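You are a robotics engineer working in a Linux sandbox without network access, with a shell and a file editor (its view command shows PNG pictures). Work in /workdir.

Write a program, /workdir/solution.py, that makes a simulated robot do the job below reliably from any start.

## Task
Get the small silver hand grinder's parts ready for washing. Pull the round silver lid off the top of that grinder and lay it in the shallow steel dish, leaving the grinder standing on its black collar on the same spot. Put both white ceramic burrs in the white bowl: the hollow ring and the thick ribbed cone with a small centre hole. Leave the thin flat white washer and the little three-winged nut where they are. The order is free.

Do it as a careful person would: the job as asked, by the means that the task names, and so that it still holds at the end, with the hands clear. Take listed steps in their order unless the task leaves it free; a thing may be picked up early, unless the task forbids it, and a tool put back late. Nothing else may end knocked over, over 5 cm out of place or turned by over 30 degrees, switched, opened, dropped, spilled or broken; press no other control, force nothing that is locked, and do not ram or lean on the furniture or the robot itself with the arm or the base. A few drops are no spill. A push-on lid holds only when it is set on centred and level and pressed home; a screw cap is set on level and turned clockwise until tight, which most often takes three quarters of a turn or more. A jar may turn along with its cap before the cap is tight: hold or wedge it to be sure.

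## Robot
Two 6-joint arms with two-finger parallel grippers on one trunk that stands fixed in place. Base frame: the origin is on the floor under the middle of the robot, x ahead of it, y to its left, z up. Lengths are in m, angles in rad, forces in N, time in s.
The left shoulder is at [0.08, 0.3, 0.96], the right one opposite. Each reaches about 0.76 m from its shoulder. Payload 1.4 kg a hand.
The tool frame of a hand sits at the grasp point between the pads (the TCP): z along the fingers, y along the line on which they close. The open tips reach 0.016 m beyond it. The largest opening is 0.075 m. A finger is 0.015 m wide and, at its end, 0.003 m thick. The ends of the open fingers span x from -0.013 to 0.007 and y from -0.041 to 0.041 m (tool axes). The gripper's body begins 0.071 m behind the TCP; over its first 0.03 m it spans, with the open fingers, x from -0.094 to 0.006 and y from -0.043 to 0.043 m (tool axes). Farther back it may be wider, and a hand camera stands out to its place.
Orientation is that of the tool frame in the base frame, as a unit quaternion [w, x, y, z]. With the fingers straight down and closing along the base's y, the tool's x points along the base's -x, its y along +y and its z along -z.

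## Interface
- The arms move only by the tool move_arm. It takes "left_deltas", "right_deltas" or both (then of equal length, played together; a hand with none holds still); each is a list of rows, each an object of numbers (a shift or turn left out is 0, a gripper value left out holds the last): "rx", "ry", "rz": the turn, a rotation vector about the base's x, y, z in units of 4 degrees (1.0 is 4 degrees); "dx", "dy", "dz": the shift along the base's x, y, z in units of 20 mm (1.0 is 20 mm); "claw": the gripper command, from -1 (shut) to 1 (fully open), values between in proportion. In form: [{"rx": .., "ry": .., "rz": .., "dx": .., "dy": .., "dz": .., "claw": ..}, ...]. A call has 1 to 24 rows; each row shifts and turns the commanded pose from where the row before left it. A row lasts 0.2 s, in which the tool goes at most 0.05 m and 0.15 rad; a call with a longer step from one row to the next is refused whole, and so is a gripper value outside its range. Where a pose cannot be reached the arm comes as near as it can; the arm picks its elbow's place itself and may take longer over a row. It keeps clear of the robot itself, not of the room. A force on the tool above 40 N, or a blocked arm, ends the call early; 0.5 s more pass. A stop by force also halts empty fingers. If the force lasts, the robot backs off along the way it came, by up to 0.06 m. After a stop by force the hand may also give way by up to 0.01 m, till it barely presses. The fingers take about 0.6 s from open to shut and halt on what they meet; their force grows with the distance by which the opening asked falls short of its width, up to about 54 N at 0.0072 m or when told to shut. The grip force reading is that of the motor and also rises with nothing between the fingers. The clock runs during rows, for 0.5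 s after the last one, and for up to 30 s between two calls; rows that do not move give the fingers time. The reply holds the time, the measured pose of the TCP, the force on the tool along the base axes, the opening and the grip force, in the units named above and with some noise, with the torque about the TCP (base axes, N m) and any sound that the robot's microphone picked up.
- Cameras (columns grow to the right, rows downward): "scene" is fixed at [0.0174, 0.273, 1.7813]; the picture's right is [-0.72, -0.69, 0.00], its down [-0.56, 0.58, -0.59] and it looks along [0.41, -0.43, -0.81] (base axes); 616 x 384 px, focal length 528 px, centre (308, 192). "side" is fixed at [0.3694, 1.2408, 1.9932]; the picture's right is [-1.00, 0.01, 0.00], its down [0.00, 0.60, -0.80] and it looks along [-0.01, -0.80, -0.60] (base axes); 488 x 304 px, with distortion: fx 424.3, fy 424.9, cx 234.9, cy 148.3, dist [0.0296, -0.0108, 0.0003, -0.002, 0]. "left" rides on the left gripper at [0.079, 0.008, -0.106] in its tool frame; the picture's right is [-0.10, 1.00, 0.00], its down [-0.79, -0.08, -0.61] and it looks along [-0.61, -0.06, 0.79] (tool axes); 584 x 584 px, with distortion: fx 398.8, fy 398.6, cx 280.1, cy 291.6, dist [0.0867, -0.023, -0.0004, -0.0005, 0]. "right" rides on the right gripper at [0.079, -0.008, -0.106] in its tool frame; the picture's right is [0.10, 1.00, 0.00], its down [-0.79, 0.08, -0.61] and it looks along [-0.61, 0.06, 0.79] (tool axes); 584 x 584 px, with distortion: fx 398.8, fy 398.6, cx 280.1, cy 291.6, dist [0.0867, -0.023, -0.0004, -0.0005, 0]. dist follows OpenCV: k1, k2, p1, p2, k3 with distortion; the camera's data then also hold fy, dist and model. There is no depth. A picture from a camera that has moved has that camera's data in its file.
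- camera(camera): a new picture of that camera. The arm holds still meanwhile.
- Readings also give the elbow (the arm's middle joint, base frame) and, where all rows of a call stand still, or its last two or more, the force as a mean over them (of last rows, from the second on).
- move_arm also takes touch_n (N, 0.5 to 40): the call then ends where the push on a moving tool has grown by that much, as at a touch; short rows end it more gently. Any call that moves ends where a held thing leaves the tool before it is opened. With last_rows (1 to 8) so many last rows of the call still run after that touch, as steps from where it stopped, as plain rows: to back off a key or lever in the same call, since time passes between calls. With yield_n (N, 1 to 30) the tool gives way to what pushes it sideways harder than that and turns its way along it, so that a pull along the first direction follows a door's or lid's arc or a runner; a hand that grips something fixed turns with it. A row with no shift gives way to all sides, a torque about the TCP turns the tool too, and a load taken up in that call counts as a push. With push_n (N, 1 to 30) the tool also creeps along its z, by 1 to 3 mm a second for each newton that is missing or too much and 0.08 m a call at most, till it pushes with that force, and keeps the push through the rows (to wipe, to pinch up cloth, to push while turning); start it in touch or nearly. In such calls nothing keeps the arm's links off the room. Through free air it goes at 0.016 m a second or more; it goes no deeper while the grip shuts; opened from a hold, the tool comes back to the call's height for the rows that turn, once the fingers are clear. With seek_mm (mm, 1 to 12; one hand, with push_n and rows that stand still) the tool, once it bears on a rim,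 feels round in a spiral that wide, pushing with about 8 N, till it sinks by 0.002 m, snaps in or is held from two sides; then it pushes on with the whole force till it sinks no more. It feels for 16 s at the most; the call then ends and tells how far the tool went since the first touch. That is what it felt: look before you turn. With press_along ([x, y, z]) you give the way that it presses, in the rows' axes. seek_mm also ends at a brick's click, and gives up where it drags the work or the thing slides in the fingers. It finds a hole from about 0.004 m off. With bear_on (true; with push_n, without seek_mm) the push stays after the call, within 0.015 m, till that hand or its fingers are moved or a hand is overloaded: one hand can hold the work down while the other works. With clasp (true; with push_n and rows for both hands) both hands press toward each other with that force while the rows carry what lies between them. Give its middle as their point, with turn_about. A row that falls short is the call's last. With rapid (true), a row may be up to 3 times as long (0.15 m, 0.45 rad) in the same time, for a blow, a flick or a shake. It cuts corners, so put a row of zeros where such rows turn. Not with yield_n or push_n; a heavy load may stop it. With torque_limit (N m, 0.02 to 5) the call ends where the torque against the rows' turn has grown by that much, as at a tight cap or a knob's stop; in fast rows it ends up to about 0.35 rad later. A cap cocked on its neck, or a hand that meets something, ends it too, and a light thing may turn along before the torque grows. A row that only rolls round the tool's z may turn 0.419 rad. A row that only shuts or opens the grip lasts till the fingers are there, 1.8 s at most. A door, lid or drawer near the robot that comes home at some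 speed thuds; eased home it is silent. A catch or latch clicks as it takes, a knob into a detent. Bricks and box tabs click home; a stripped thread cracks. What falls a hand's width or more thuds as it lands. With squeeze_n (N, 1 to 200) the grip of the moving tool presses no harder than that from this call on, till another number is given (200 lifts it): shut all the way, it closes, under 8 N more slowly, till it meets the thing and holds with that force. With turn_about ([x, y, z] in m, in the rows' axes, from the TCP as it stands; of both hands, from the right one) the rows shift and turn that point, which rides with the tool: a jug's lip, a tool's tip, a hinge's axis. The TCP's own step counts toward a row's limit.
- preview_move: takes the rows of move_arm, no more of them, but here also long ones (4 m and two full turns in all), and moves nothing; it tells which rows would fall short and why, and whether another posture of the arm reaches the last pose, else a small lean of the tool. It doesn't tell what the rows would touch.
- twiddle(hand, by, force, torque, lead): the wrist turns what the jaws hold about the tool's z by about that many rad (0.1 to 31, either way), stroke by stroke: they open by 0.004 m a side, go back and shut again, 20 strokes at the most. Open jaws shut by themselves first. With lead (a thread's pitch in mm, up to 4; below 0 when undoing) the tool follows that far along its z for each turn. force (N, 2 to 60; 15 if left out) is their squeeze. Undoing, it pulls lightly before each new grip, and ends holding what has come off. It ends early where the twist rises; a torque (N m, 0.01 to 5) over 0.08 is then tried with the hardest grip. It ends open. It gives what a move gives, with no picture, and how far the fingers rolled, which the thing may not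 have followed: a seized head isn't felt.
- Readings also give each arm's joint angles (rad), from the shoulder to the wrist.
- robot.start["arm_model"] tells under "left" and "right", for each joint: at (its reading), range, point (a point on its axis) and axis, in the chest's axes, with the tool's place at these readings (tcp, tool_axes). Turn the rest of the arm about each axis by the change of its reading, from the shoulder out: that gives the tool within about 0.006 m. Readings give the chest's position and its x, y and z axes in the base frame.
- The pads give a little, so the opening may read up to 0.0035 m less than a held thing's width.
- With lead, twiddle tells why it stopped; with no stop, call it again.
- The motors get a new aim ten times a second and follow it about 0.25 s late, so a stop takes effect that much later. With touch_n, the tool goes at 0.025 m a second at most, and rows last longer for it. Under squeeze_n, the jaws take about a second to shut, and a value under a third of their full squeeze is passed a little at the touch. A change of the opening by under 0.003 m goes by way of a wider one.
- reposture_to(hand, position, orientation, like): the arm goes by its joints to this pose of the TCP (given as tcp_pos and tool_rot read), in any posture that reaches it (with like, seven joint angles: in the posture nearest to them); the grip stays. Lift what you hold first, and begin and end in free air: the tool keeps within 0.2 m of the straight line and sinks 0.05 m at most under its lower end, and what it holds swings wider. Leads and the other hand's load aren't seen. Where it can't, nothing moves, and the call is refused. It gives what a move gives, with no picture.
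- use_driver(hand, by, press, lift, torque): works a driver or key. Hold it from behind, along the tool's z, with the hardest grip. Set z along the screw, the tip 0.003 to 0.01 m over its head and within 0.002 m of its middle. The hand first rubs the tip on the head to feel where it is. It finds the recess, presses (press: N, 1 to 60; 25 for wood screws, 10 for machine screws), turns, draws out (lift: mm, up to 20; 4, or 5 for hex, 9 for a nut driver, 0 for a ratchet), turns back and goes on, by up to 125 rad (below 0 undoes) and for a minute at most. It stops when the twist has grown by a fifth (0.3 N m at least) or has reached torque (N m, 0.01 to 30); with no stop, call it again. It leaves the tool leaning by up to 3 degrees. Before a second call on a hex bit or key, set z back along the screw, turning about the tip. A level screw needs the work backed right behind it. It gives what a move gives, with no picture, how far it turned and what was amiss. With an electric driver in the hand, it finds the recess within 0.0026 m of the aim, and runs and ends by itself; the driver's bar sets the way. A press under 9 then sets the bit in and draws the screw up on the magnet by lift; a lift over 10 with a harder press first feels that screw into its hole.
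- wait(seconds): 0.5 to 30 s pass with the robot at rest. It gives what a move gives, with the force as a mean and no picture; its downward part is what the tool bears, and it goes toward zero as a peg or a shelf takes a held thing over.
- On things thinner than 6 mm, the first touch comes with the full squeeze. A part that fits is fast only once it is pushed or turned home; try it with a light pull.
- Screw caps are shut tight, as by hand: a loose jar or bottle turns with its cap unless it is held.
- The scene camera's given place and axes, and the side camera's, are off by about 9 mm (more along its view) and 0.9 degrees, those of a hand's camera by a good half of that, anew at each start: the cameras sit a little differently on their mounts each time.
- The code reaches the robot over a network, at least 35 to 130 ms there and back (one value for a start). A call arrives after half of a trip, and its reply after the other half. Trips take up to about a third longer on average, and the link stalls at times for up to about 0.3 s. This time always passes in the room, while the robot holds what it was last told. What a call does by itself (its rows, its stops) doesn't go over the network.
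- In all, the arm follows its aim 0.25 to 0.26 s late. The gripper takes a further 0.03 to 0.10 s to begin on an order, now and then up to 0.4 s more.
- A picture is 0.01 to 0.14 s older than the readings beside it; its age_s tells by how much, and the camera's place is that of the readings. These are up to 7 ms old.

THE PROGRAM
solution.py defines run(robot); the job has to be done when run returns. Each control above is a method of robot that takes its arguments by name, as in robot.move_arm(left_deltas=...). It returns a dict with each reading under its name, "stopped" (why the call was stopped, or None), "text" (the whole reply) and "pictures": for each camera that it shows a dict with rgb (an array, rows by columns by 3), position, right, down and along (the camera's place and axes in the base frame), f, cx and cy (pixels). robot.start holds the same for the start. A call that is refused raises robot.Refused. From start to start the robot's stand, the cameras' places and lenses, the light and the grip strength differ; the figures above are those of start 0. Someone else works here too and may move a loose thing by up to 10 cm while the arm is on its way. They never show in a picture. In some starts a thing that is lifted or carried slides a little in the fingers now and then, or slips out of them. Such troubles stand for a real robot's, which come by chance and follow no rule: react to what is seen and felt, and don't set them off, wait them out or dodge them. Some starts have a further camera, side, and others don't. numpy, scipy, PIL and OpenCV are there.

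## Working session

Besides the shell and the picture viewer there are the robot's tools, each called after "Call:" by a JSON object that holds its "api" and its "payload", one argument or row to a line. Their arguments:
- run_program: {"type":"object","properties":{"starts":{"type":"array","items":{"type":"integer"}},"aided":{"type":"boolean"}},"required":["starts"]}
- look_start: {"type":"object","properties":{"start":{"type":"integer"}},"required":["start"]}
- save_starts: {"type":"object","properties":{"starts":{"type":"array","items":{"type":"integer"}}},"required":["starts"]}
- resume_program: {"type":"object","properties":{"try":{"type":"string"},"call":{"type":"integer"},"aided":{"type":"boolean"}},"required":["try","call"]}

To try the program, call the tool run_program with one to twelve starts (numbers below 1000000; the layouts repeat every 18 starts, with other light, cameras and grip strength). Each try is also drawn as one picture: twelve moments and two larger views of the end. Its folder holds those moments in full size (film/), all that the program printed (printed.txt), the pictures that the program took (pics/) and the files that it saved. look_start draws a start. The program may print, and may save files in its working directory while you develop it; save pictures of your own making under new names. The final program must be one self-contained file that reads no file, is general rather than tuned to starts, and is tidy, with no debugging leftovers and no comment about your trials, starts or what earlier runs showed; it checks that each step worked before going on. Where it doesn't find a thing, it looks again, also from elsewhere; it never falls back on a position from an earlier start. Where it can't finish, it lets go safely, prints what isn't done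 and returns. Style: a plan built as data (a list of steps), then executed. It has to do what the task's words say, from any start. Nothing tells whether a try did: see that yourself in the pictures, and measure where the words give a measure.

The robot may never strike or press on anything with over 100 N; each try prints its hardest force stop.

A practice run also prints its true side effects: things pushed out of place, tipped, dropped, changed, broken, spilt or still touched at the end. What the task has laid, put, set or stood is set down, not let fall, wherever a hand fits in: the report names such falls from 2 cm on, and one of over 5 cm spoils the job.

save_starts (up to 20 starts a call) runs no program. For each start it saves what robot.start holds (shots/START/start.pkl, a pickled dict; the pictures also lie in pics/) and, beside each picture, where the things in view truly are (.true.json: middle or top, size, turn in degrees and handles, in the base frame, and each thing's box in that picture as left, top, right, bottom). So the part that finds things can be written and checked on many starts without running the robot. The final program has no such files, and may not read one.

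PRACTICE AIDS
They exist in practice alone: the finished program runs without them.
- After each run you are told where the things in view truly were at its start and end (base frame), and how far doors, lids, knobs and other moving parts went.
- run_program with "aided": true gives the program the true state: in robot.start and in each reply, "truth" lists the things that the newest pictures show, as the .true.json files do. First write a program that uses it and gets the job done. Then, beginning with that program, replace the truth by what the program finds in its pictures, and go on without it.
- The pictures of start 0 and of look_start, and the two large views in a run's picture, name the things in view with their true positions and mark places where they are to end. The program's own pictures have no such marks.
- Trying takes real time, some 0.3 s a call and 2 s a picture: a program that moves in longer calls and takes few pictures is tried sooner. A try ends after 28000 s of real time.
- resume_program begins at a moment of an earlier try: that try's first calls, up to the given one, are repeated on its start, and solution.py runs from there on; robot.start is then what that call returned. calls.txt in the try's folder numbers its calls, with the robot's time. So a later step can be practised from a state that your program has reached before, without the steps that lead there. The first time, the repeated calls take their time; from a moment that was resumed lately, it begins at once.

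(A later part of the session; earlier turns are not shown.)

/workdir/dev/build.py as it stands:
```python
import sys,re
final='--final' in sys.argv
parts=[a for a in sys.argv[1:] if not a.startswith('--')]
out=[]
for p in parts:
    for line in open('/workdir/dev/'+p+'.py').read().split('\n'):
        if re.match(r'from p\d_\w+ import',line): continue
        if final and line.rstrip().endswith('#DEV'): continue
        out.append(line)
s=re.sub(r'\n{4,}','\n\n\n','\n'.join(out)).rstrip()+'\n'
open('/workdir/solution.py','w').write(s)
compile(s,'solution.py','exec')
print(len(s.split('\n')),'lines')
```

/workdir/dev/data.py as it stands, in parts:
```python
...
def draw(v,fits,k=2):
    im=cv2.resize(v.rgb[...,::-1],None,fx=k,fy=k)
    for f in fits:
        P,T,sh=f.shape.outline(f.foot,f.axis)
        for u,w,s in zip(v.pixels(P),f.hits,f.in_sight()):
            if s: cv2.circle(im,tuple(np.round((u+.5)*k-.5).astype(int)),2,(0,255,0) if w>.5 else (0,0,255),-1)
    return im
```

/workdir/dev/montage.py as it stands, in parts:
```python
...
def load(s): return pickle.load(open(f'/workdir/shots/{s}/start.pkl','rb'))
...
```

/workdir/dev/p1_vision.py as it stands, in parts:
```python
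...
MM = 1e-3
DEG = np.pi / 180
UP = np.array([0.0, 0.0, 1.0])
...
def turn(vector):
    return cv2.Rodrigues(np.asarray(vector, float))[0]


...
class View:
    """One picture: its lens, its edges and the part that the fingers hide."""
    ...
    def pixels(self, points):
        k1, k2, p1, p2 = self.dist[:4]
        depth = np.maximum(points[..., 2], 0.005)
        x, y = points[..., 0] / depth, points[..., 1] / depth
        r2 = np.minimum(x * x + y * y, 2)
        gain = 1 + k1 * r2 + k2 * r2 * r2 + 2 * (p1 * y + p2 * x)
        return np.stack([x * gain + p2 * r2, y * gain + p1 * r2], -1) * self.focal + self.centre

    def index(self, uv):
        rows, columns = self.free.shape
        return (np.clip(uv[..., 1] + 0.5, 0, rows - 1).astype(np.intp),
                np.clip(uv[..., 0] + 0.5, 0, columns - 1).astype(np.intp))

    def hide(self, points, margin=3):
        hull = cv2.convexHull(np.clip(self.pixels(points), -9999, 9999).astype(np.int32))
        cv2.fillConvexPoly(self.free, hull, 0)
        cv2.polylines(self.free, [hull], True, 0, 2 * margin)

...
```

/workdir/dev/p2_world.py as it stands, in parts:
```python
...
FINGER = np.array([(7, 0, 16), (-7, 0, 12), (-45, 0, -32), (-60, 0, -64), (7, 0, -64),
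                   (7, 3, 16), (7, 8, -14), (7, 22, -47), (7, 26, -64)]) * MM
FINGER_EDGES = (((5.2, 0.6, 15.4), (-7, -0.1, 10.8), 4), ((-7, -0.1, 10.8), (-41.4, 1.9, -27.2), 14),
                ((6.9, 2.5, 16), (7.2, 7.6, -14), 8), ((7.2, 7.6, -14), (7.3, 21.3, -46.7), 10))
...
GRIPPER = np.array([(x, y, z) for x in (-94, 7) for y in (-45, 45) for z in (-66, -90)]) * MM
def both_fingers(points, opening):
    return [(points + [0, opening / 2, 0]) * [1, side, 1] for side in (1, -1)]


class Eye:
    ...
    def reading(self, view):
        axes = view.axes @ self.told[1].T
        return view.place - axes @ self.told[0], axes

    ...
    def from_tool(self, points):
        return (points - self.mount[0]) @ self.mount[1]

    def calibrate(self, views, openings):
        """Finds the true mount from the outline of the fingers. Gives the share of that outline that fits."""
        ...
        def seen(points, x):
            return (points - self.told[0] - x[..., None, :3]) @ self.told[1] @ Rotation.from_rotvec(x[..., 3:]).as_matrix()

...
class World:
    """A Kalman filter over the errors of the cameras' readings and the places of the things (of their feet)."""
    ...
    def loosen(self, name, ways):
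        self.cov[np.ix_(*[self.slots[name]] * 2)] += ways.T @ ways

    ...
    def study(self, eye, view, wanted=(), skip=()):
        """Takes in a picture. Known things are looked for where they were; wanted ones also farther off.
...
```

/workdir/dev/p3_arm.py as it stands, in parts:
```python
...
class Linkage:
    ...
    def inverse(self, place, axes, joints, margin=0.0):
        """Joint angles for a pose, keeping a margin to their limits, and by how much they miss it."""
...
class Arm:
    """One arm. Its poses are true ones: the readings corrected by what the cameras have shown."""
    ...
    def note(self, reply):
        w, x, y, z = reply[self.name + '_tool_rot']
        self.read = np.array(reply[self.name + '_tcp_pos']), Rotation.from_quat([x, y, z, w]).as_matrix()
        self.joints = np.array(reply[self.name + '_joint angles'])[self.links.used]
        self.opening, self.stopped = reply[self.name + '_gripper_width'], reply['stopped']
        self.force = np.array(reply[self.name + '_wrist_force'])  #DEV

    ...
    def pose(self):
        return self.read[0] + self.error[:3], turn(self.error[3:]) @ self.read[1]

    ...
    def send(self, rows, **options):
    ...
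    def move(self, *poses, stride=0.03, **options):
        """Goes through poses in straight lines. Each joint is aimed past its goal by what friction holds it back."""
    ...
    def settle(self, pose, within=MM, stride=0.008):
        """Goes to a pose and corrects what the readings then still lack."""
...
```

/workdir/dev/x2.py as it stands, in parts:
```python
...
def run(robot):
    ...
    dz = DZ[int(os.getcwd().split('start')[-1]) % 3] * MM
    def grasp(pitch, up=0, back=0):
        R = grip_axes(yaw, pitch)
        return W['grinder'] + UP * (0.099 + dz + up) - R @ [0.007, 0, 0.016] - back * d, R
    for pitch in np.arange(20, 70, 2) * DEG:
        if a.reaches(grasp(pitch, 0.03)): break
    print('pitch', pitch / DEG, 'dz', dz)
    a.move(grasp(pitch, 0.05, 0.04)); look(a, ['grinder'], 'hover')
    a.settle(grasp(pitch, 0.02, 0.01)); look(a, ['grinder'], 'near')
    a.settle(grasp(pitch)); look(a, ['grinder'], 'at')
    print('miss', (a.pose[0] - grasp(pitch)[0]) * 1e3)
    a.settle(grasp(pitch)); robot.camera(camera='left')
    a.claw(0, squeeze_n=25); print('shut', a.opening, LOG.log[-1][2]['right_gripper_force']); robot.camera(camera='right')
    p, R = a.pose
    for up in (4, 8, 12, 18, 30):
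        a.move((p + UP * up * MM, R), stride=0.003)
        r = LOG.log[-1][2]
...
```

View /workdir/dev/z.png

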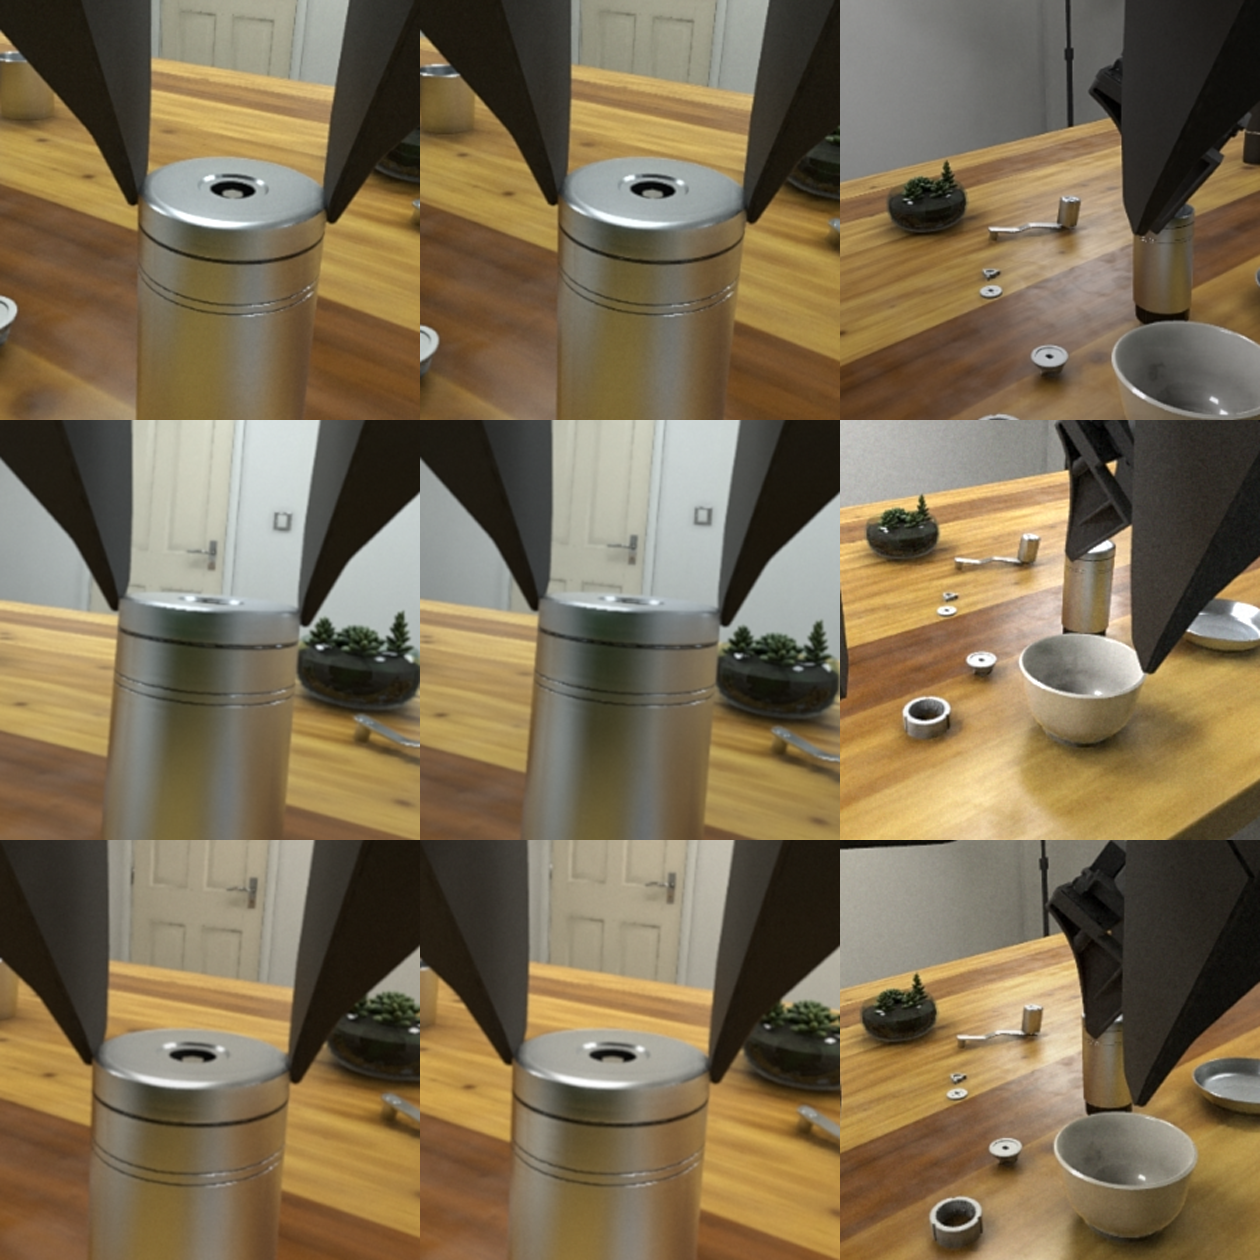

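```bash
cd /workdir/dev && cat > a5.py <<'E'
import sys,pickle
from p3_arm import *
from data import truths,draw
np.set_printoptions(precision=1,suppress=True,linewidth=220)
ims=[]
for run in ('005_start2','005_start1'):
  log=pickle.load(open(f'/workdir/runs/{run}/log.pkl','rb'))
  class R: start=log[0][2]
  a=Arm(R,'right');W=World([a.eye]);vs=[];ws=[];k=0
  for n,kw,r in log[1:]:
    if n=='move_arm': a.note(r)
    if n=='camera' and kw['camera']==a.name:
        v=View(r['pictures'][a.name]);k+=1
        if k<=2:
            vs.append(v);ws.append(a.opening)
            if k==2:a.eye.calibrate(vs,ws)
            continue
        if k>7: break
        for f in both_fingers(FINGER, a.opening) + [GRIPPER]: v.hide(a.eye.from_tool(f))
        W.loosen(a.name, np.diag([.002] * 3 + [0.5 * DEG] * 3))
        fr=v.free.copy();seen=W.study(a.eye,v,['grinder','cone']);v.free=fr
        if k<6: continue
        f=seen['grinder'];a.error=W['right']
        top=a.eye.mount[0]+a.eye.mount[1]@(f.foot+f.axis*0.099);ax=a.eye.mount[1]@f.axis
        print('seam centre in tool',top*1e3,ax*100,'by filter',(W['grinder']+UP*0.099-a.pose[0])@a.pose[1]*1e3,(a.eye.reading(v)[0]-a.read[0])*1e3)
        im=draw(v,[f],4)
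        for side in (0,1):
            for p,q,_ in FINGER_EDGES:
                u=v.pixels(a.eye.from_tool(both_fingers(np.array([p,q])*MM,a.opening)[side]));u=np.round((u+.5)*4-.5).astype(int)
                cv2.line(im,tuple(u[0]),tuple(u[1]),(255,255,0),1)
        ims.append(im[::-1,::-1][1000:1550,600:1800])
cv2.imwrite('z.png',cv2.resize(np.vstack([np.hstack(ims[:2]),np.hstack(ims[2:])]),None,fx=.65,fy=.65,interpolation=cv2.INTER_AREA))
E
python3 a5.py
```

```text
seam centre in tool [ 5.6 -1.5 13.7] [-64.8  -0.  -76.1] by filter [ 6.1 -1.3 14.3] [-0.1  0.2 -0.6]
seam centre in tool [ 8.1 -0.1 15.8] [-65.9   0.9 -75.2] by filter [ 8.  -0.6 15.9] [0.2 0.  0.1]
seam centre in tool [ 5.6 -2.6 18.7] [-80.6   0.3 -59.2] by filter [ 6.9 -2.6 15.9] [-0.3  0.1  0.3]
seam centre in tool [ 8.7  0.1 15.6] [-76.9   0.1 -63.9] by filter [ 8.6  0.4 15.7] [-0.5  0.2  0.3]
```

View /workdir/dev/z.png

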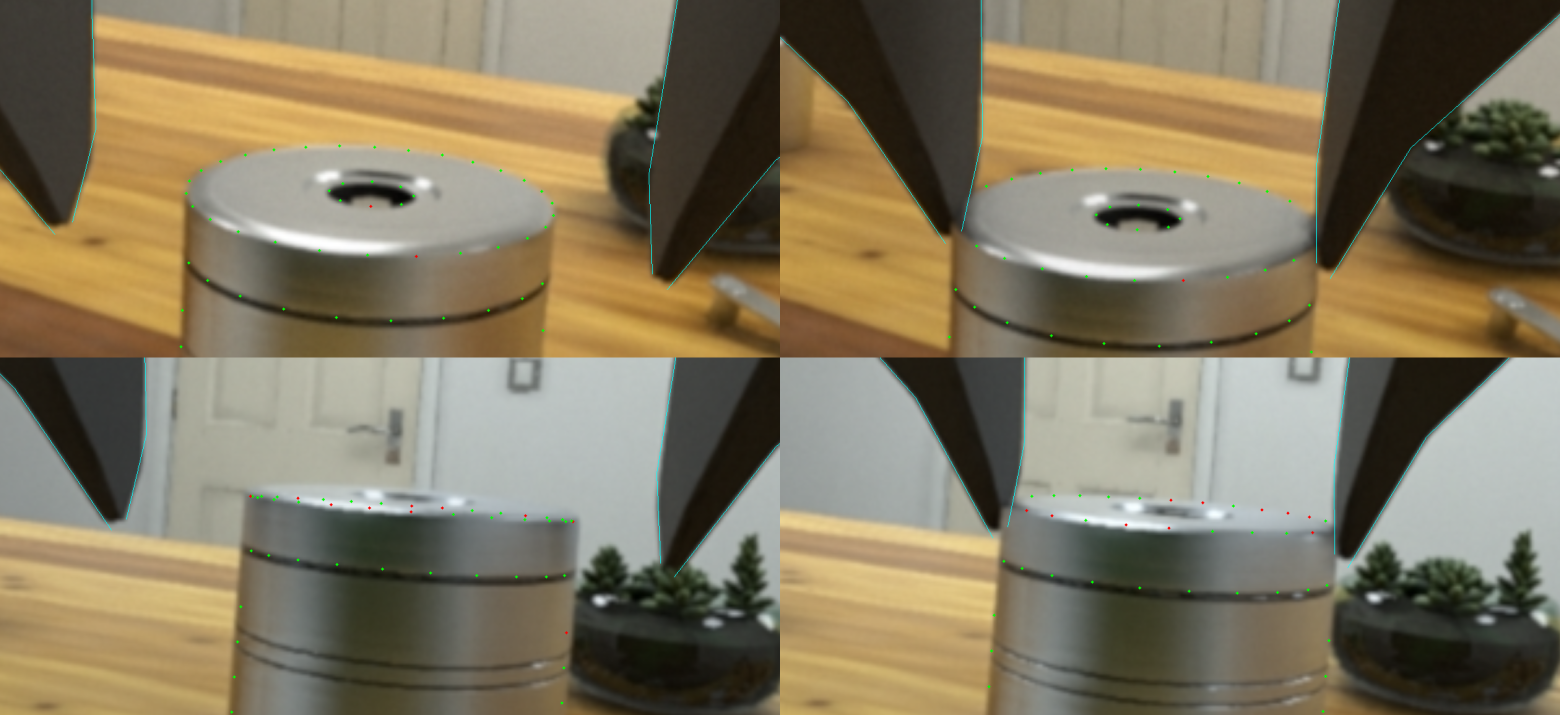

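```bash
cd /workdir/dev && cat > a1.py <<'E'
import sys,pickle
from p3_arm import *
np.set_printoptions(precision=1,suppress=True,linewidth=220,formatter={'float':lambda x:'%5.1f'%x})
log=pickle.load(open(f'/workdir/runs/{sys.argv[1]}/log.pkl','rb'))
class R: start=log[0][2]
a=Arm(R,sys.argv[2]);pq=a.joints;pc=pq
for i,(n,kw,r) in enumerate(log):
    if n=='move_arm' and a.name+'_deltas' in kw or n=='wait':
        p,Q=a.aim
        rows=kw.get(a.name+'_deltas',[])
        for row in rows:
            p=p+0.02*np.array([row.get(k,0) for k in ('dx','dy','dz')]);Q=turn(4*DEG*np.array([row.get(k,0) for k in ('rx','ry','rz')]))@Q
        a.aim=p,Q;a.note(r)
        if r['stopped']: a.aim=a.read
        qc,e=a.links.inverse(p,Q,a.joints);q=a.links.inverse(*a.read,a.joints)[0]
        print('%3d %2d'%(i,len(rows)),'dcmd',np.clip((qc-pc)*1e3,-99,99),'lag',(qc-q)*1e3,'dq',np.clip((q-pq)*1e3,-99,99),'F',np.array(r[a.name+'_wrist_force'])[[0,2]],'q3 %.2f z %.1f'%(q[2],a.read[0][2]*1e3));pq=q;pc=qc
E
python3 a1.py 005_start2 right; python3 a1.py 005_start1 right
```

```text
  7 13 dcmd [ 99.0 -99.0 -99.0  99.0 -99.0 -99.0] lag [  0.6   6.8  -8.1  -5.6  -6.3  -5.1] dq [ 99.0 -99.0 -99.0  99.0 -99.0 -99.0] F [ -5.4  -7.4] q3 1.27 z 1120.4
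  8  1 dcmd [ -0.0   0.0  -0.0   0.0  -0.0  -0.0] lag [  0.9   2.5   1.3  -8.5  -3.9  -5.0] dq [ -0.2   4.3  -9.5   2.9  -2.4  -0.0] F [ -1.8  -1.7] q3 1.26 z 1121.7
 10  1 dcmd [ -0.0  -0.0   0.0  -0.0  -0.0  -0.0] lag [  0.7   3.5   0.1  -6.3  -3.9  -5.4] dq [  0.2  -1.0   1.2  -2.2  -0.0   0.3] F [  0.0   0.1] q3 1.26 z 1121.8
 13  8 dcmd [ 99.0  99.0 -99.0 -99.0  99.0  99.0] lag [  0.4  20.5 -22.5  -4.8   2.8   3.5] dq [ 99.0  99.0 -99.0 -99.0  99.0  99.0] F [ -7.7  -4.4] q3 1.00 z 1065.6
 15  6 dcmd [ -0.0  99.0 -99.0   5.7   0.0   0.0] lag [  0.7  28.3 -34.7  20.1   4.9   5.5] dq [ -0.3  99.0 -99.0 -19.2  -2.1  -1.9] F [ -9.1  -4.1] q3 0.86 z 1041.4
 16  1 dcmd [ -0.0   8.0 -10.6   9.1   0.1   0.0] lag [  0.8  22.4 -20.9  14.2   3.1   3.8] dq [ -0.1  13.9 -24.4  15.1   1.8   1.6] F [ -2.2  -0.2] q3 0.84 z 1041.1
 17  2 dcmd [  0.0  -0.0  37.7  -0.0   0.0   0.0] lag [ -0.4   7.4   2.1   1.2  -2.5   1.8] dq [  1.2  14.9  14.7  13.0   5.6   2.0] F [ -3.0  -0.4] q3 0.85 z 1026.1
 18  4 dcmd [  0.0 -30.0 -33.5 -19.1  -8.6  -9.4] lag [ -0.9  -8.3  -7.5   0.4  -1.6  -3.5] dq [  0.5 -14.3 -23.9 -18.3  -9.5  -4.1] F [ -1.0  -1.5] q3 0.83 z 1044.9
 20  6 dcmd [ -7.2  64.5  42.3 -41.6   0.0   0.0] lag [ -4.1  21.2 -13.2   4.0  -3.3  -3.4] dq [ -4.0  35.0  47.9 -45.1   1.7  -0.1] F [ -4.2  -1.4] q3 0.88 z 1014.1
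 21  1 dcmd [  0.0  -0.0 -19.2  15.9  -2.2   0.0] lag [ -4.7  13.4 -15.7  10.9  -6.0  -3.9] dq [  0.7   7.7 -16.7   9.0   0.4   0.5] F [-11.5  -5.3] q3 0.86 z 1015.0
 22  3 dcmd [  0.0 -30.4  -1.0 -12.5   0.0   0.0] lag [ -2.6 -17.6  -4.5  -6.2  -1.9  -3.0] dq [ -2.2   0.7 -12.2   4.6  -4.1  -0.9] F [  4.0  -0.2] q3 0.85 z 1018.6
 23  1 dcmd [  0.0  -0.0   9.2  -4.8   0.0   0.0] lag [ -3.9  -5.1  -9.9   3.7  -5.5  -4.4] dq [  1.4 -12.5  14.6 -14.7   3.6   1.4] F [  7.9   3.4] q3 0.86 z 1021.8
 25  3 dcmd [ -3.5  31.5  -6.4  16.5  -1.5  -2.8] lag [ -5.3  15.7  -6.8   4.0  -4.1  -5.1] dq [ -2.2  10.7  -9.6  16.2  -2.9  -2.1] F [ -6.0  -0.6] q3 0.85 z 1017.5
 26  3 dcmd [  0.0 -27.9   0.3 -11.1   0.0  -0.0] lag [ -3.4 -15.1   7.3 -10.9  -0.8  -6.3] dq [ -1.9   2.8 -13.8   3.9  -3.2   1.2] F [  8.4   2.0] q3 0.84 z 1020.6
 28  1 dcmd [ -0.0  -0.0   0.0  -0.0  -0.0   0.0] lag [ -5.7  -1.8  -7.4   5.5  -4.6  -6.1] dq [  2.3 -13.3  14.8 -16.4   3.7  -0.2] F [  0.5   0.0] q3 0.86 z 1024.4
 30  3 dcmd [  0.0  27.2 -29.0  23.4   0.0   0.0] lag [ -4.0  10.1  -5.0   0.2  -0.7  -4.4] dq [ -1.7  15.3 -31.4  28.7  -3.8  -1.7] F [ -1.6  -0.2] q3 0.82 z 1024.1
 32  3 dcmd [  6.7  -0.0 -29.2  18.1   7.8   9.8] lag [ -1.6   2.2 -11.8  -9.7   1.7  -0.0] dq [  4.3   7.9 -22.4  28.0   5.4   5.4] F [ -3.0   0.3] q3 0.80 z 1024.5
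 34  2 dcmd [ -5.0  12.8 -36.3  15.8  -5.6  -7.7] lag [ -2.2  -6.2   8.1 -22.3  -0.2  -4.4] dq [ -4.4  21.2 -56.1  28.5  -3.7  -3.3] F [  9.1   3.7] q3 0.75 z 1030.0
 36  5 dcmd [  3.5  -3.0 -43.4  26.8   4.7  -0.0] lag [ -1.1 -16.3   9.7 -26.5   2.1  -5.1] dq [  2.4   7.1 -45.1  31.0   2.4   0.7] F [  3.1   0.2] q3 0.70 z 1038.6
 38  3 dcmd [ -0.0  54.8 -99.0  82.1   0.0   0.0] lag [ -0.8  15.7 -34.7   9.6   3.4  -4.3] dq [ -0.3  22.8 -86.2  45.9  -1.3  -0.8] F [ -5.4  -4.5] q3 0.61 z 1051.5
  7 13 dcmd [ 99.0 -99.0 -99.0  99.0 -99.0 -99.0] lag [  4.4   3.9  -2.6  -6.2  -5.3  -5.6] dq [ 99.0 -99.0 -99.0  99.0 -99.0 -99.0] F [ -2.6  -5.3] q3 1.26 z 1121.1
  8  1 dcmd [ -0.0  -0.0   0.0  -0.0  -0.0  -0.0] lag [  4.6   4.8  -3.7  -4.4  -4.7  -3.7] dq [ -0.2  -0.9   1.0  -1.8  -0.6  -1.9] F [ -2.0  -3.6] q3 1.26 z 1121.2
 10  1 dcmd [ -0.0   0.0  -0.0   0.0  -0.0  -0.0] lag [  3.3  -2.3   7.2  -8.0  -5.3  -4.9] dq [  1.3   7.1 -10.9   3.6   0.6   1.2] F [ -2.5  -2.7] q3 1.25 z 1122.0
 13  9 dcmd [ 99.0  99.0 -99.0 -99.0  99.0  99.0] lag [  4.6   9.3  -0.5 -11.7   4.0   8.2] dq [ 99.0  99.0 -99.0 -99.0  99.0  99.0] F [-12.2  -6.9] q3 0.94 z 1067.2
 15  6 dcmd [ 22.7  99.0 -86.4 -44.6  31.7  45.6] lag [  4.2   6.6   3.9 -17.2   2.5   6.4] dq [ 23.1  99.0 -90.8 -39.1  33.2  47.5] F [ -5.8  -2.1] q3 0.85 z 1037.5
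 17  4 dcmd [-12.0  27.3  47.6 -72.6 -16.3   0.0] lag [ -3.5  10.9  11.8 -10.7  -9.5   5.4] dq [ -4.3  23.0  39.7 -79.0  -4.3   1.0] F [ -1.5   0.6] q3 0.89 z 1020.7
 18  1 dcmd [  0.0   2.4   1.0  19.1  -2.8   0.0] lag [ -2.9   5.6   8.4  -1.1  -8.2   6.9] dq [ -0.6   7.7   4.4   9.5  -4.1  -1.6] F [ -4.5  -1.5] q3 0.89 z 1012.9
 19  3 dcmd [ -0.0 -16.4  -9.7 -17.0  -0.0  -0.0] lag [ -0.9 -17.6  24.9 -20.5  -1.3   4.5] dq [ -2.0   6.9 -26.3   2.3  -6.9   2.4] F [  3.9   2.0] q3 0.86 z 1019.2
 20  1 dcmd [  8.3  -6.4   8.1   0.0  10.7   0.0] lag [  3.6 -19.8  18.0 -11.9   6.0   4.6] dq [  3.7  -4.2  15.0  -8.5   3.4  -0.1] F [  5.4   3.0] q3 0.88 z 1016.9
 22  3 dcmd [-13.5  48.0 -51.2  55.2 -20.6  -0.0] lag [ -2.6  -0.3  24.6 -11.8  -3.0   4.4] dq [ -7.3  28.5 -57.8  55.1 -11.7   0.2] F [ -3.2  -0.4] q3 0.82 z 1015.0
 23  3 dcmd [ -0.0 -24.3  -0.9 -13.3  11.1  -0.0] lag [ -1.3 -22.6  23.3 -18.3   4.2   3.8] dq [ -1.3  -2.0   0.3  -6.9   3.8   0.6] F [  3.3  -0.3] q3 0.82 z 1017.1
 24  1 dcmd [  8.0   0.0  -0.0  -3.8  -0.0  -0.0] lag [  1.9 -22.8  24.8 -21.3   2.7   1.9] dq [  4.9   0.2  -1.5  -0.8   1.5   1.9] F [ -8.7  -4.2] q3 0.82 z 1017.7
 25  1 dcmd [ -7.3  -0.0   0.0  -0.0  -0.0  -8.4] lag [ -0.6 -22.4  23.3 -15.6   5.8   1.9] dq [ -4.9  -0.4   1.5  -5.7  -3.1  -8.4] F [  5.9   1.6] q3 0.82 z 1018.2
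 27  1 dcmd [ -0.0   0.0  -0.0   0.0  -0.0  -0.0] lag [ -0.5 -21.7  24.8 -19.3   1.3   1.5] dq [ -0.1  -0.6  -1.5   3.7   4.4   0.4] F [ -3.7   0.0] q3 0.82 z 1018.6
 29  4 dcmd [ -0.0  31.0 -31.7  34.0  -0.0  -0.0] lag [ -0.3  -2.3  21.1 -17.1   3.1   2.2] dq [ -0.2  11.6 -28.0  31.8  -1.8  -0.6] F [ -7.9  -0.7] q3 0.79 z 1018.1
 31  3 dcmd [ -0.0   4.5 -29.5  15.7   1.8  -0.0] lag [ -0.9  -8.4  14.3 -16.4   2.9   2.1] dq [  0.6  10.6 -22.6  15.0   2.0   0.1] F [ -4.6  -0.2] q3 0.77 z 1018.6
 33  4 dcmd [ -0.0   0.0 -35.8  21.0  -0.0  -0.0] lag [ -0.5 -18.6  12.9 -34.0   0.0   2.8] dq [ -0.4  10.2 -34.4  38.6   2.9  -0.7] F [-13.2  -1.0] q3 0.73 z 1020.4
 35  3 dcmd [ -0.0  19.1 -54.9  25.7  -8.1  -0.0] lag [ -2.0  -7.3   6.0 -29.0  -6.6   2.3] dq [  1.5   7.8 -48.1  20.7  -1.5   0.5] F [ -9.8  -5.5] q3 0.69 z 1031.6
 37  6 dcmd [ -1.0  44.2 -99.0  87.1   0.0  -0.0] lag [ -1.5 -20.8  41.0 -28.3  -2.0   1.5] dq [ -1.6  57.7 -99.0  86.4  -4.6   0.7] F [-12.5  -6.0] q3 0.51 z 1052.4
```

```bash
cd /workdir/dev && sed -i 's/q=a.links.inverse(\*a.read,a.joints)\[0\]/q=a.joints/' a1.py && python3 a1.py 005_start2 right | cut -c1-175; python3 - <<'E'
import pickle
log=pickle.load(open('/workdir/runs/005_start2/log.pkl','rb'))
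print(log[26][2]['text']);print(log[28][2]['text'])
print([ (i,r['time_s']) for i,(n,k,r) in enumerate(log) if 'time_s' in r])
E
```

```text
  7 13 dcmd [ 99.0 -99.0 -99.0  99.0 -99.0 -99.0] lag [  0.8   6.5  -8.0  -7.1  -8.0  -5.8] dq [ 99.0 -99.0 -99.0  99.0 -99.0 -99.0] F [ -5.4  -7.4] q3 1.26 z 1120.4
  8  1 dcmd [ -0.0   0.0  -0.0   0.0  -0.0  -0.0] lag [  0.8   4.5  -1.0  -7.1  -6.0  -5.8] dq [  0.0   2.0  -7.0   0.0  -2.0   0.0] F [ -1.8  -1.7] q3 1.26 z 1121.7
 10  1 dcmd [ -0.0  -0.0   0.0  -0.0  -0.0  -0.0] lag [  0.8   4.5  -1.0  -5.1  -3.0  -5.8] dq [  0.0   0.0   0.0  -2.0  -3.0   0.0] F [  0.0   0.1] q3 1.26 z 1121.8
 13  8 dcmd [ 99.0  99.0 -99.0 -99.0  99.0  99.0] lag [ -0.8  21.7 -25.0  -3.5   2.5   5.2] dq [ 99.0  99.0 -99.0 -99.0  99.0  99.0] F [ -7.7  -4.4] q3 1.00 z 1065.6
 15  6 dcmd [ -0.0  99.0 -99.0   5.7   0.0   0.0] lag [ -0.8  27.5 -30.5  16.2   2.5   3.2] dq [  0.0  99.0 -99.0 -14.0   0.0   2.0] F [ -9.1  -4.1] q3 0.86 z 1041.4
 16  1 dcmd [ -0.0   8.0 -10.6   9.1   0.1   0.0] lag [  1.2  25.5 -26.1  18.3   2.6   3.2] dq [ -2.0  10.0 -15.0   7.0   0.0   0.0] F [ -2.2  -0.2] q3 0.84 z 1041.1
 17  2 dcmd [  0.0  -0.0  37.7  -0.0   0.0   0.0] lag [ -0.8   9.5  -0.4   2.3  -2.4   2.2] dq [  2.0  16.0  12.0  16.0   5.0   1.0] F [ -3.0  -0.4] q3 0.86 z 1026.1
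 18  4 dcmd [  0.0 -30.0 -33.5 -19.1  -8.6  -9.4] lag [ -0.8  -6.6 -10.0   1.2  -2.0  -2.2] dq [  0.0 -14.0 -24.0 -18.0  -9.0  -5.0] F [ -1.0  -1.5] q3 0.83 z 1044.9
 20  6 dcmd [ -7.2  64.5  42.3 -41.6   0.0   0.0] lag [ -3.9  22.9 -14.7   4.6  -2.0  -2.2] dq [ -4.0  35.0  47.0 -45.0   0.0   0.0] F [ -4.2  -1.4] q3 0.88 z 1014.1
 21  1 dcmd [  0.0  -0.0 -19.2  15.9  -2.2   0.0] lag [ -3.9  10.9  -8.9   6.5  -4.3  -2.2] dq [  0.0  12.0 -25.0  14.0   0.0   0.0] F [-11.5  -5.3] q3 0.85 z 1015.0
 22  3 dcmd [  0.0 -30.4  -1.0 -12.5   0.0   0.0] lag [ -1.9 -18.5  -0.9  -8.9  -3.3  -4.2] dq [ -2.0  -1.0  -9.0   3.0  -1.0   2.0] F [  4.0  -0.2] q3 0.85 z 1018.6
 23  1 dcmd [  0.0  -0.0   9.2  -4.8   0.0   0.0] lag [ -3.9  -4.5  -9.7   3.3  -3.3  -4.2] dq [  2.0 -14.0  18.0 -17.0   0.0   0.0] F [  7.9   3.4] q3 0.86 z 1021.8
 25  3 dcmd [ -3.5  31.5  -6.4  16.5  -1.5  -2.8] lag [ -5.5  17.0  -9.2   5.8  -4.8  -5.0] dq [ -2.0  10.0  -7.0  14.0   0.0  -2.0] F [ -6.0  -0.6] q3 0.86 z 1017.5
 26  3 dcmd [  0.0 -27.9   0.3 -11.1   0.0  -0.0] lag [ -4.5 -15.9   8.2 -12.3  -0.8  -5.0] dq [ -1.0   5.0 -17.0   7.0  -4.0   0.0] F [  8.4   2.0] q3 0.84 z 1020.6
 28  1 dcmd [ -0.0  -0.0   0.0  -0.0  -0.0   0.0] lag [ -5.5  -3.9  -3.8   3.7  -4.8  -5.0] dq [  1.0 -12.0  12.0 -16.0   4.0   0.0] F [  0.5   0.0] q3 0.85 z 1024.4
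 30  3 dcmd [  0.0  27.2 -29.0  23.4   0.0   0.0] lag [ -4.5  11.3  -6.8   1.1  -2.8  -5.0] dq [ -1.0  12.0 -26.0  26.0  -2.0   0.0] F [ -1.6  -0.2] q3 0.83 z 1024.1
 32  3 dcmd [  6.7  -0.0 -29.2  18.1   7.8   9.8] lag [ -0.7   2.3 -10.9  -8.8   2.1   0.7] dq [  3.0   9.0 -25.0  28.0   3.0   4.0] F [ -3.0   0.3] q3 0.80 z 1024.5
 34  2 dcmd [ -5.0  12.8 -36.3  15.8  -5.6  -7.7] lag [ -2.8  -5.9   6.8 -23.0  -2.6  -4.9] dq [ -3.0  21.0 -54.0  30.0  -1.0  -2.0] F [  9.1   3.7] q3 0.75 z 1030.0
 36  5 dcmd [  3.5  -3.0 -43.4  26.8   4.7  -0.0] lag [ -0.3 -13.9   5.4 -24.1   2.1  -4.9] dq [  1.0   5.0 -42.0  28.0   0.0   0.0] F [  3.1   0.2] q3 0.70 z 1038.6
 38  3 dcmd [ -0.0  54.8 -99.0  82.1   0.0   0.0] lag [ -0.3  17.9 -36.2  10.9   2.1  -4.9] dq [  0.0  23.0 -89.0  47.0   0.0   0.0] F [ -5.4  -4.5] q3 0.62 z 1051.5
time_s: 38.1
left_tcp_pos: [0.3595, 0.2303, 1.1212]
left_tool_rot: [0.236, 0.252, 0.937, -0.061]
left_wrist_force: [-0.8, 1.4, -0.6]
left_moment: [0.01, 0.03, 0.03]
left_gripper_width: 0.0749
left_gripper_force: 0.0
left_joint angles: [0.187, 0.0, 0.0, 1.267, 1.405, 1.417, -0.302]
left_elbow: [0.0799, 0.2959, 1.2242]
right_tcp_pos: [0.5738, -0.0724, 1.0206]
right_tool_rot: [0.348, -0.195, 0.913, 0.089]
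right_wrist_force: [8.4, 3.1, 2.0]
right_moment: [-0.04, 0.0, -0.05]
right_gripper_width: 0.0749
right_gripper_force: 0.0
right_joint angles: [0.407, 0.703, 0.0, 0.84, 0.866, 1.534, -0.002]
right_elbow: [0.235, -0.2249, 1.161]
right joints allow a turn about the tool's z of: [2.094, -2.094]
chest position: [-0.0001, 0.0001, 0.9601]
chest axes: [[1.0, 0.0, 0.0], [0.0, 1.0, 0.0], [0.0, 0.0, 1.0]]
time_s: 40.1
left_tcp_pos: [0.3595, 0.2303, 1.1212]
left_tool_rot: [0.236, 0.252, 0.937, -0.061]
left_wrist_force: [-0.8, 0.7, -0.4]
left_mean force: [-0.87, 0.39, -1.13]
left_moment: [0.02, 0.02, 0.01]
left_gripper_width: 0.0749
left_gripper_force: 0.2
left_joint angles: [0.187, 0.0, 0.0, 1.267, 1.405, 1.417, -0.302]
left_elbow: [0.0799, 0.2959, 1.2242]
right_tcp_pos: [0.574, -0.0716, 1.0244]
right_tool_rot: [0.355, -0.195, 0.91, 0.089]
right_wrist_force: [0.5, 1.1, 0.0]
right_mean force: [3.49, 1.77, 1.29]
right_moment: [0.06, -0.05, -0.01]
right_gripper_width: 0.0455
right_gripper_force: 23.0
right_joint angles: [0.408, 0.691, 0.0, 0.852, 0.85, 1.538, -0.002]
right_elbow: [0.2333, -0.225, 1.1631]
right joints allow a turn about the tool's z of: [2.094, -2.094]
chest position: [-0.0001, 0.0001, 0.9601]
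chest axes: [[1.0, 0.0, 0.0], [0.0, 1.0, 0.0], [0.0, 0.0, 1.0]]
[(0, 0.0), (1, 3.3), (2, 4.2), (4, 5.3), (7, 14.0), (8, 14.9), (10, 16.0), (13, 21.9), (15, 25.3), (16, 26.0), (17, 27.0), (18, 28.3), (20, 31.6), (21, 32.4), (22, 33.6), (23, 34.3), (25, 36.9), (26, 38.1), (28, 40.1), (30, 41.3), (32, 42.5), (34, 43.8), (36, 45.4), (38, 46.8)]
```

```bash
cd /workdir/dev && python3 - <<'E'
s=open('x2.py').read()
a=s.index("    a.settle(grasp(pitch, 0.02, 0.01))")
s=s[:a]+'''    a.move(grasp(pitch, 0.025, 0.02))
    for dv in ([0, 0, 4], [0, 0, 4], [0, 0, -4], [0, 0, -4], [0, 0, -1], [0, 0, -1], [0, 0, -1], [4, 0, 0], [4, 0, 0], [1, 0, 0], [-4, 0, 0], [-4, 0, 0], [0, 0, 2], [0, 0, 2], [0, 0, 2], [0, 0, 2], [0, 0, 2]):
        a.aim = a.aim[0] + np.array(dv) * MM, a.aim[1]
        a.send([dict(zip(('dx', 'dy', 'dz'), (np.array(dv) / 20).tolist()))])
        for k in range(3): a.send([{}])
import os
'''
open('x3.py','w').write(s)
E
python3 build.py p1_vision p2_world p3_arm x3 logger
```

```text
622 lines
```

Call:
{"api": "run_program", "payload": {
  "starts": [2,4]
}}

```text
start 2: the program ran to its end; ended at 77 s after 83 calls; force stops 0; side effects: none; picture: runs/006_start2/film.png
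truly, at the start (base frame, m): small coffee grinder middle [0.58, -0.07, 0.961], turned 90.0 degrees; small grinder cone burr middle [0.59, 0.05, 0.908], turned 90.0 degrees; white cupping bowl middle [0.48, 0.03, 0.929], turned 90.0 degrees; small grinder ring burr middle [0.55, 0.13, 0.907], turned 90.0 degrees; small grinder catch cup middle [0.465, -0.296, 0.926], turned 90.0 degrees; steel parts dish middle [0.51, -0.19, 0.912], turned 90.0 degrees; small grinder lid middle [0.58, -0.07, 1.0], turned 90.0 degrees; coffee press middle [0.49, 0.63, 0.986], turned 110.0 degrees; dark roast jar lid middle [0.45, -0.64, 0.996], turned 90.0 degrees; plunger middle [0.499, 0.605, 1.023], turned 110.0 degrees
truly, at the end (base frame, m): small coffee grinder middle [0.58, -0.07, 0.961], turned 90.0 degrees; small grinder cone burr middle [0.59, 0.05, 0.908], turned 90.0 degrees; white cupping bowl middle [0.48, 0.03, 0.929], turned 90.0 degrees; small grinder ring burr middle [0.55, 0.13, 0.907], turned 90.0 degrees; small grinder lid middle [0.58, -0.07, 1.0], turned 90.0 degrees; steel parts dish middle [0.51, -0.19, 0.912], turned 90.0 degrees; small grinder click washer middle [0.725, 0.008, 0.902], turned 105.0 degrees; small grinder adjustment nut middle [0.755, -0.012, 0.903], turned 130.0 degrees; small grinder catch cup middle [0.465, -0.296, 0.926], turned 90.0 degrees; small grinder crank knob middle [0.798, -0.169, 0.923], turned to -0.0 degrees (shut 0.0, open 360.0); small grinder crank handle middle [0.817, -0.121, 0.902], turned -112.0 degrees; glass succulent planter middle [0.95, -0.05, 0.942], turned 90.0 degrees; plunger middle [0.499, 0.605, 1.023], turned 110.0 degrees; coffee press middle [0.49, 0.63, 0.986], turned 110.0 degrees
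truly, parts that move: small grinder crank knob turns from 0 (shut) to 360 (open) degrees: -0 at the start, -0 to -0 on the way, -0 at the end
calib 0.9722222222222222
6 survey l [ 0.4 -0.3  6.1 -0.4 -2.3 -0.1] ring 0.88/1* cone 0.85/0* bowl 0.72/1* wash 0.71/1* grin 0.64/1* dish 0.56/1*
calib 0.9652777777777778
12 survey r [ 2.1 -1.1 -4.2 -1.6  0.7 -0.2] cone 0.90/2 dish 0.83/1 bowl 0.77/1 wash 0.57/3* grin 0.47/10
pitch 42.0 dz -0.0025
14 hover r [ 1.9  0.7 -6.5 -1.7  0.8 -0.5] grin 0.80/1 cone 0.79/1

start 4: the program ran to its end; ended at 78 s after 83 calls; force stops 0; side effects: none; picture: runs/006_start4/film.png
truly, at the start (base frame, m): small coffee grinder middle [0.63, -0.07, 0.961], turned 90.0 degrees; small grinder cone burr middle [0.64, 0.05, 0.908], turned 90.0 degrees; white cupping bowl middle [0.53, 0.03, 0.929], turned 90.0 degrees; small grinder ring burr middle [0.6, 0.13, 0.907], turned 90.0 degrees; small grinder catch cup middle [0.515, -0.296, 0.926], turned 90.0 degrees; steel parts dish middle [0.56, -0.19, 0.912], turned 90.0 degrees; dark roast jar middle [0.5, -0.64, 0.947], turned 90.0 degrees; coffee press middle [0.54, 0.63, 0.986], turned 110.0 degrees; dark roast jar lid middle [0.5, -0.64, 0.996], turned 90.0 degrees; small grinder lid middle [0.63, -0.07, 1.0], turned 90.0 degrees; plunger middle [0.549, 0.605, 1.023], turned 110.0 degrees
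truly, at the end (base frame, m): small coffee grinder middle [0.63, -0.07, 0.961], turned 90.0 degrees; small grinder cone burr middle [0.64, 0.05, 0.908], turned 90.0 degrees; white cupping bowl middle [0.53, 0.03, 0.929], turned 90.0 degrees; small grinder ring burr middle [0.6, 0.13, 0.907], turned 90.0 degrees; small grinder lid middle [0.63, -0.07, 1.0], turned 90.0 degrees; steel parts dish middle [0.56, -0.19, 0.912], turned 90.0 degrees; small grinder click washer middle [0.775, 0.008, 0.902], turned 105.0 degrees; small grinder adjustment nut middle [0.805, -0.012, 0.903], turned 130.0 degrees; small grinder catch cup middle [0.515, -0.296, 0.926], turned 90.0 degrees; small grinder crank knob middle [0.848, -0.169, 0.923], turned to -0.0 degrees (shut 0.0, open 360.0); small grinder crank handle middle [0.867, -0.121, 0.902], turned -112.0 degrees; glass succulent planter middle [1.0, -0.05, 0.942], turned 90.0 degrees; plunger middle [0.549, 0.605, 1.023], turned 110.0 degrees
truly, parts that move: small grinder crank knob turns from 0 (shut) to 360 (open) degrees: -0 at the start, -0 to -0 on the way, -0 at the end
calib 0.9722222222222222
6 survey l [ 0.2 -0.3  9.2  0.6 -2.3 -0.1] cone 0.86/1* ring 0.85/1* cup 0.79/2* grin 0.73/2* bowl 0.62/4* wash 0.56/1*
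calib 0.9652777777777778
12 survey r [ 1.6  0.1 -3.6  0.6  0.5 -0.7] bowl 0.82/1 cone 0.76/1 grin 0.73/0 dish 0.79/1* cup 0.58/6
pitch 52.0 dz 0.0005
14 hover r [ 1.7  1.1 -3.4  0.5  1.  -0.7] cone 0.90/1 grin 0.79/1
```

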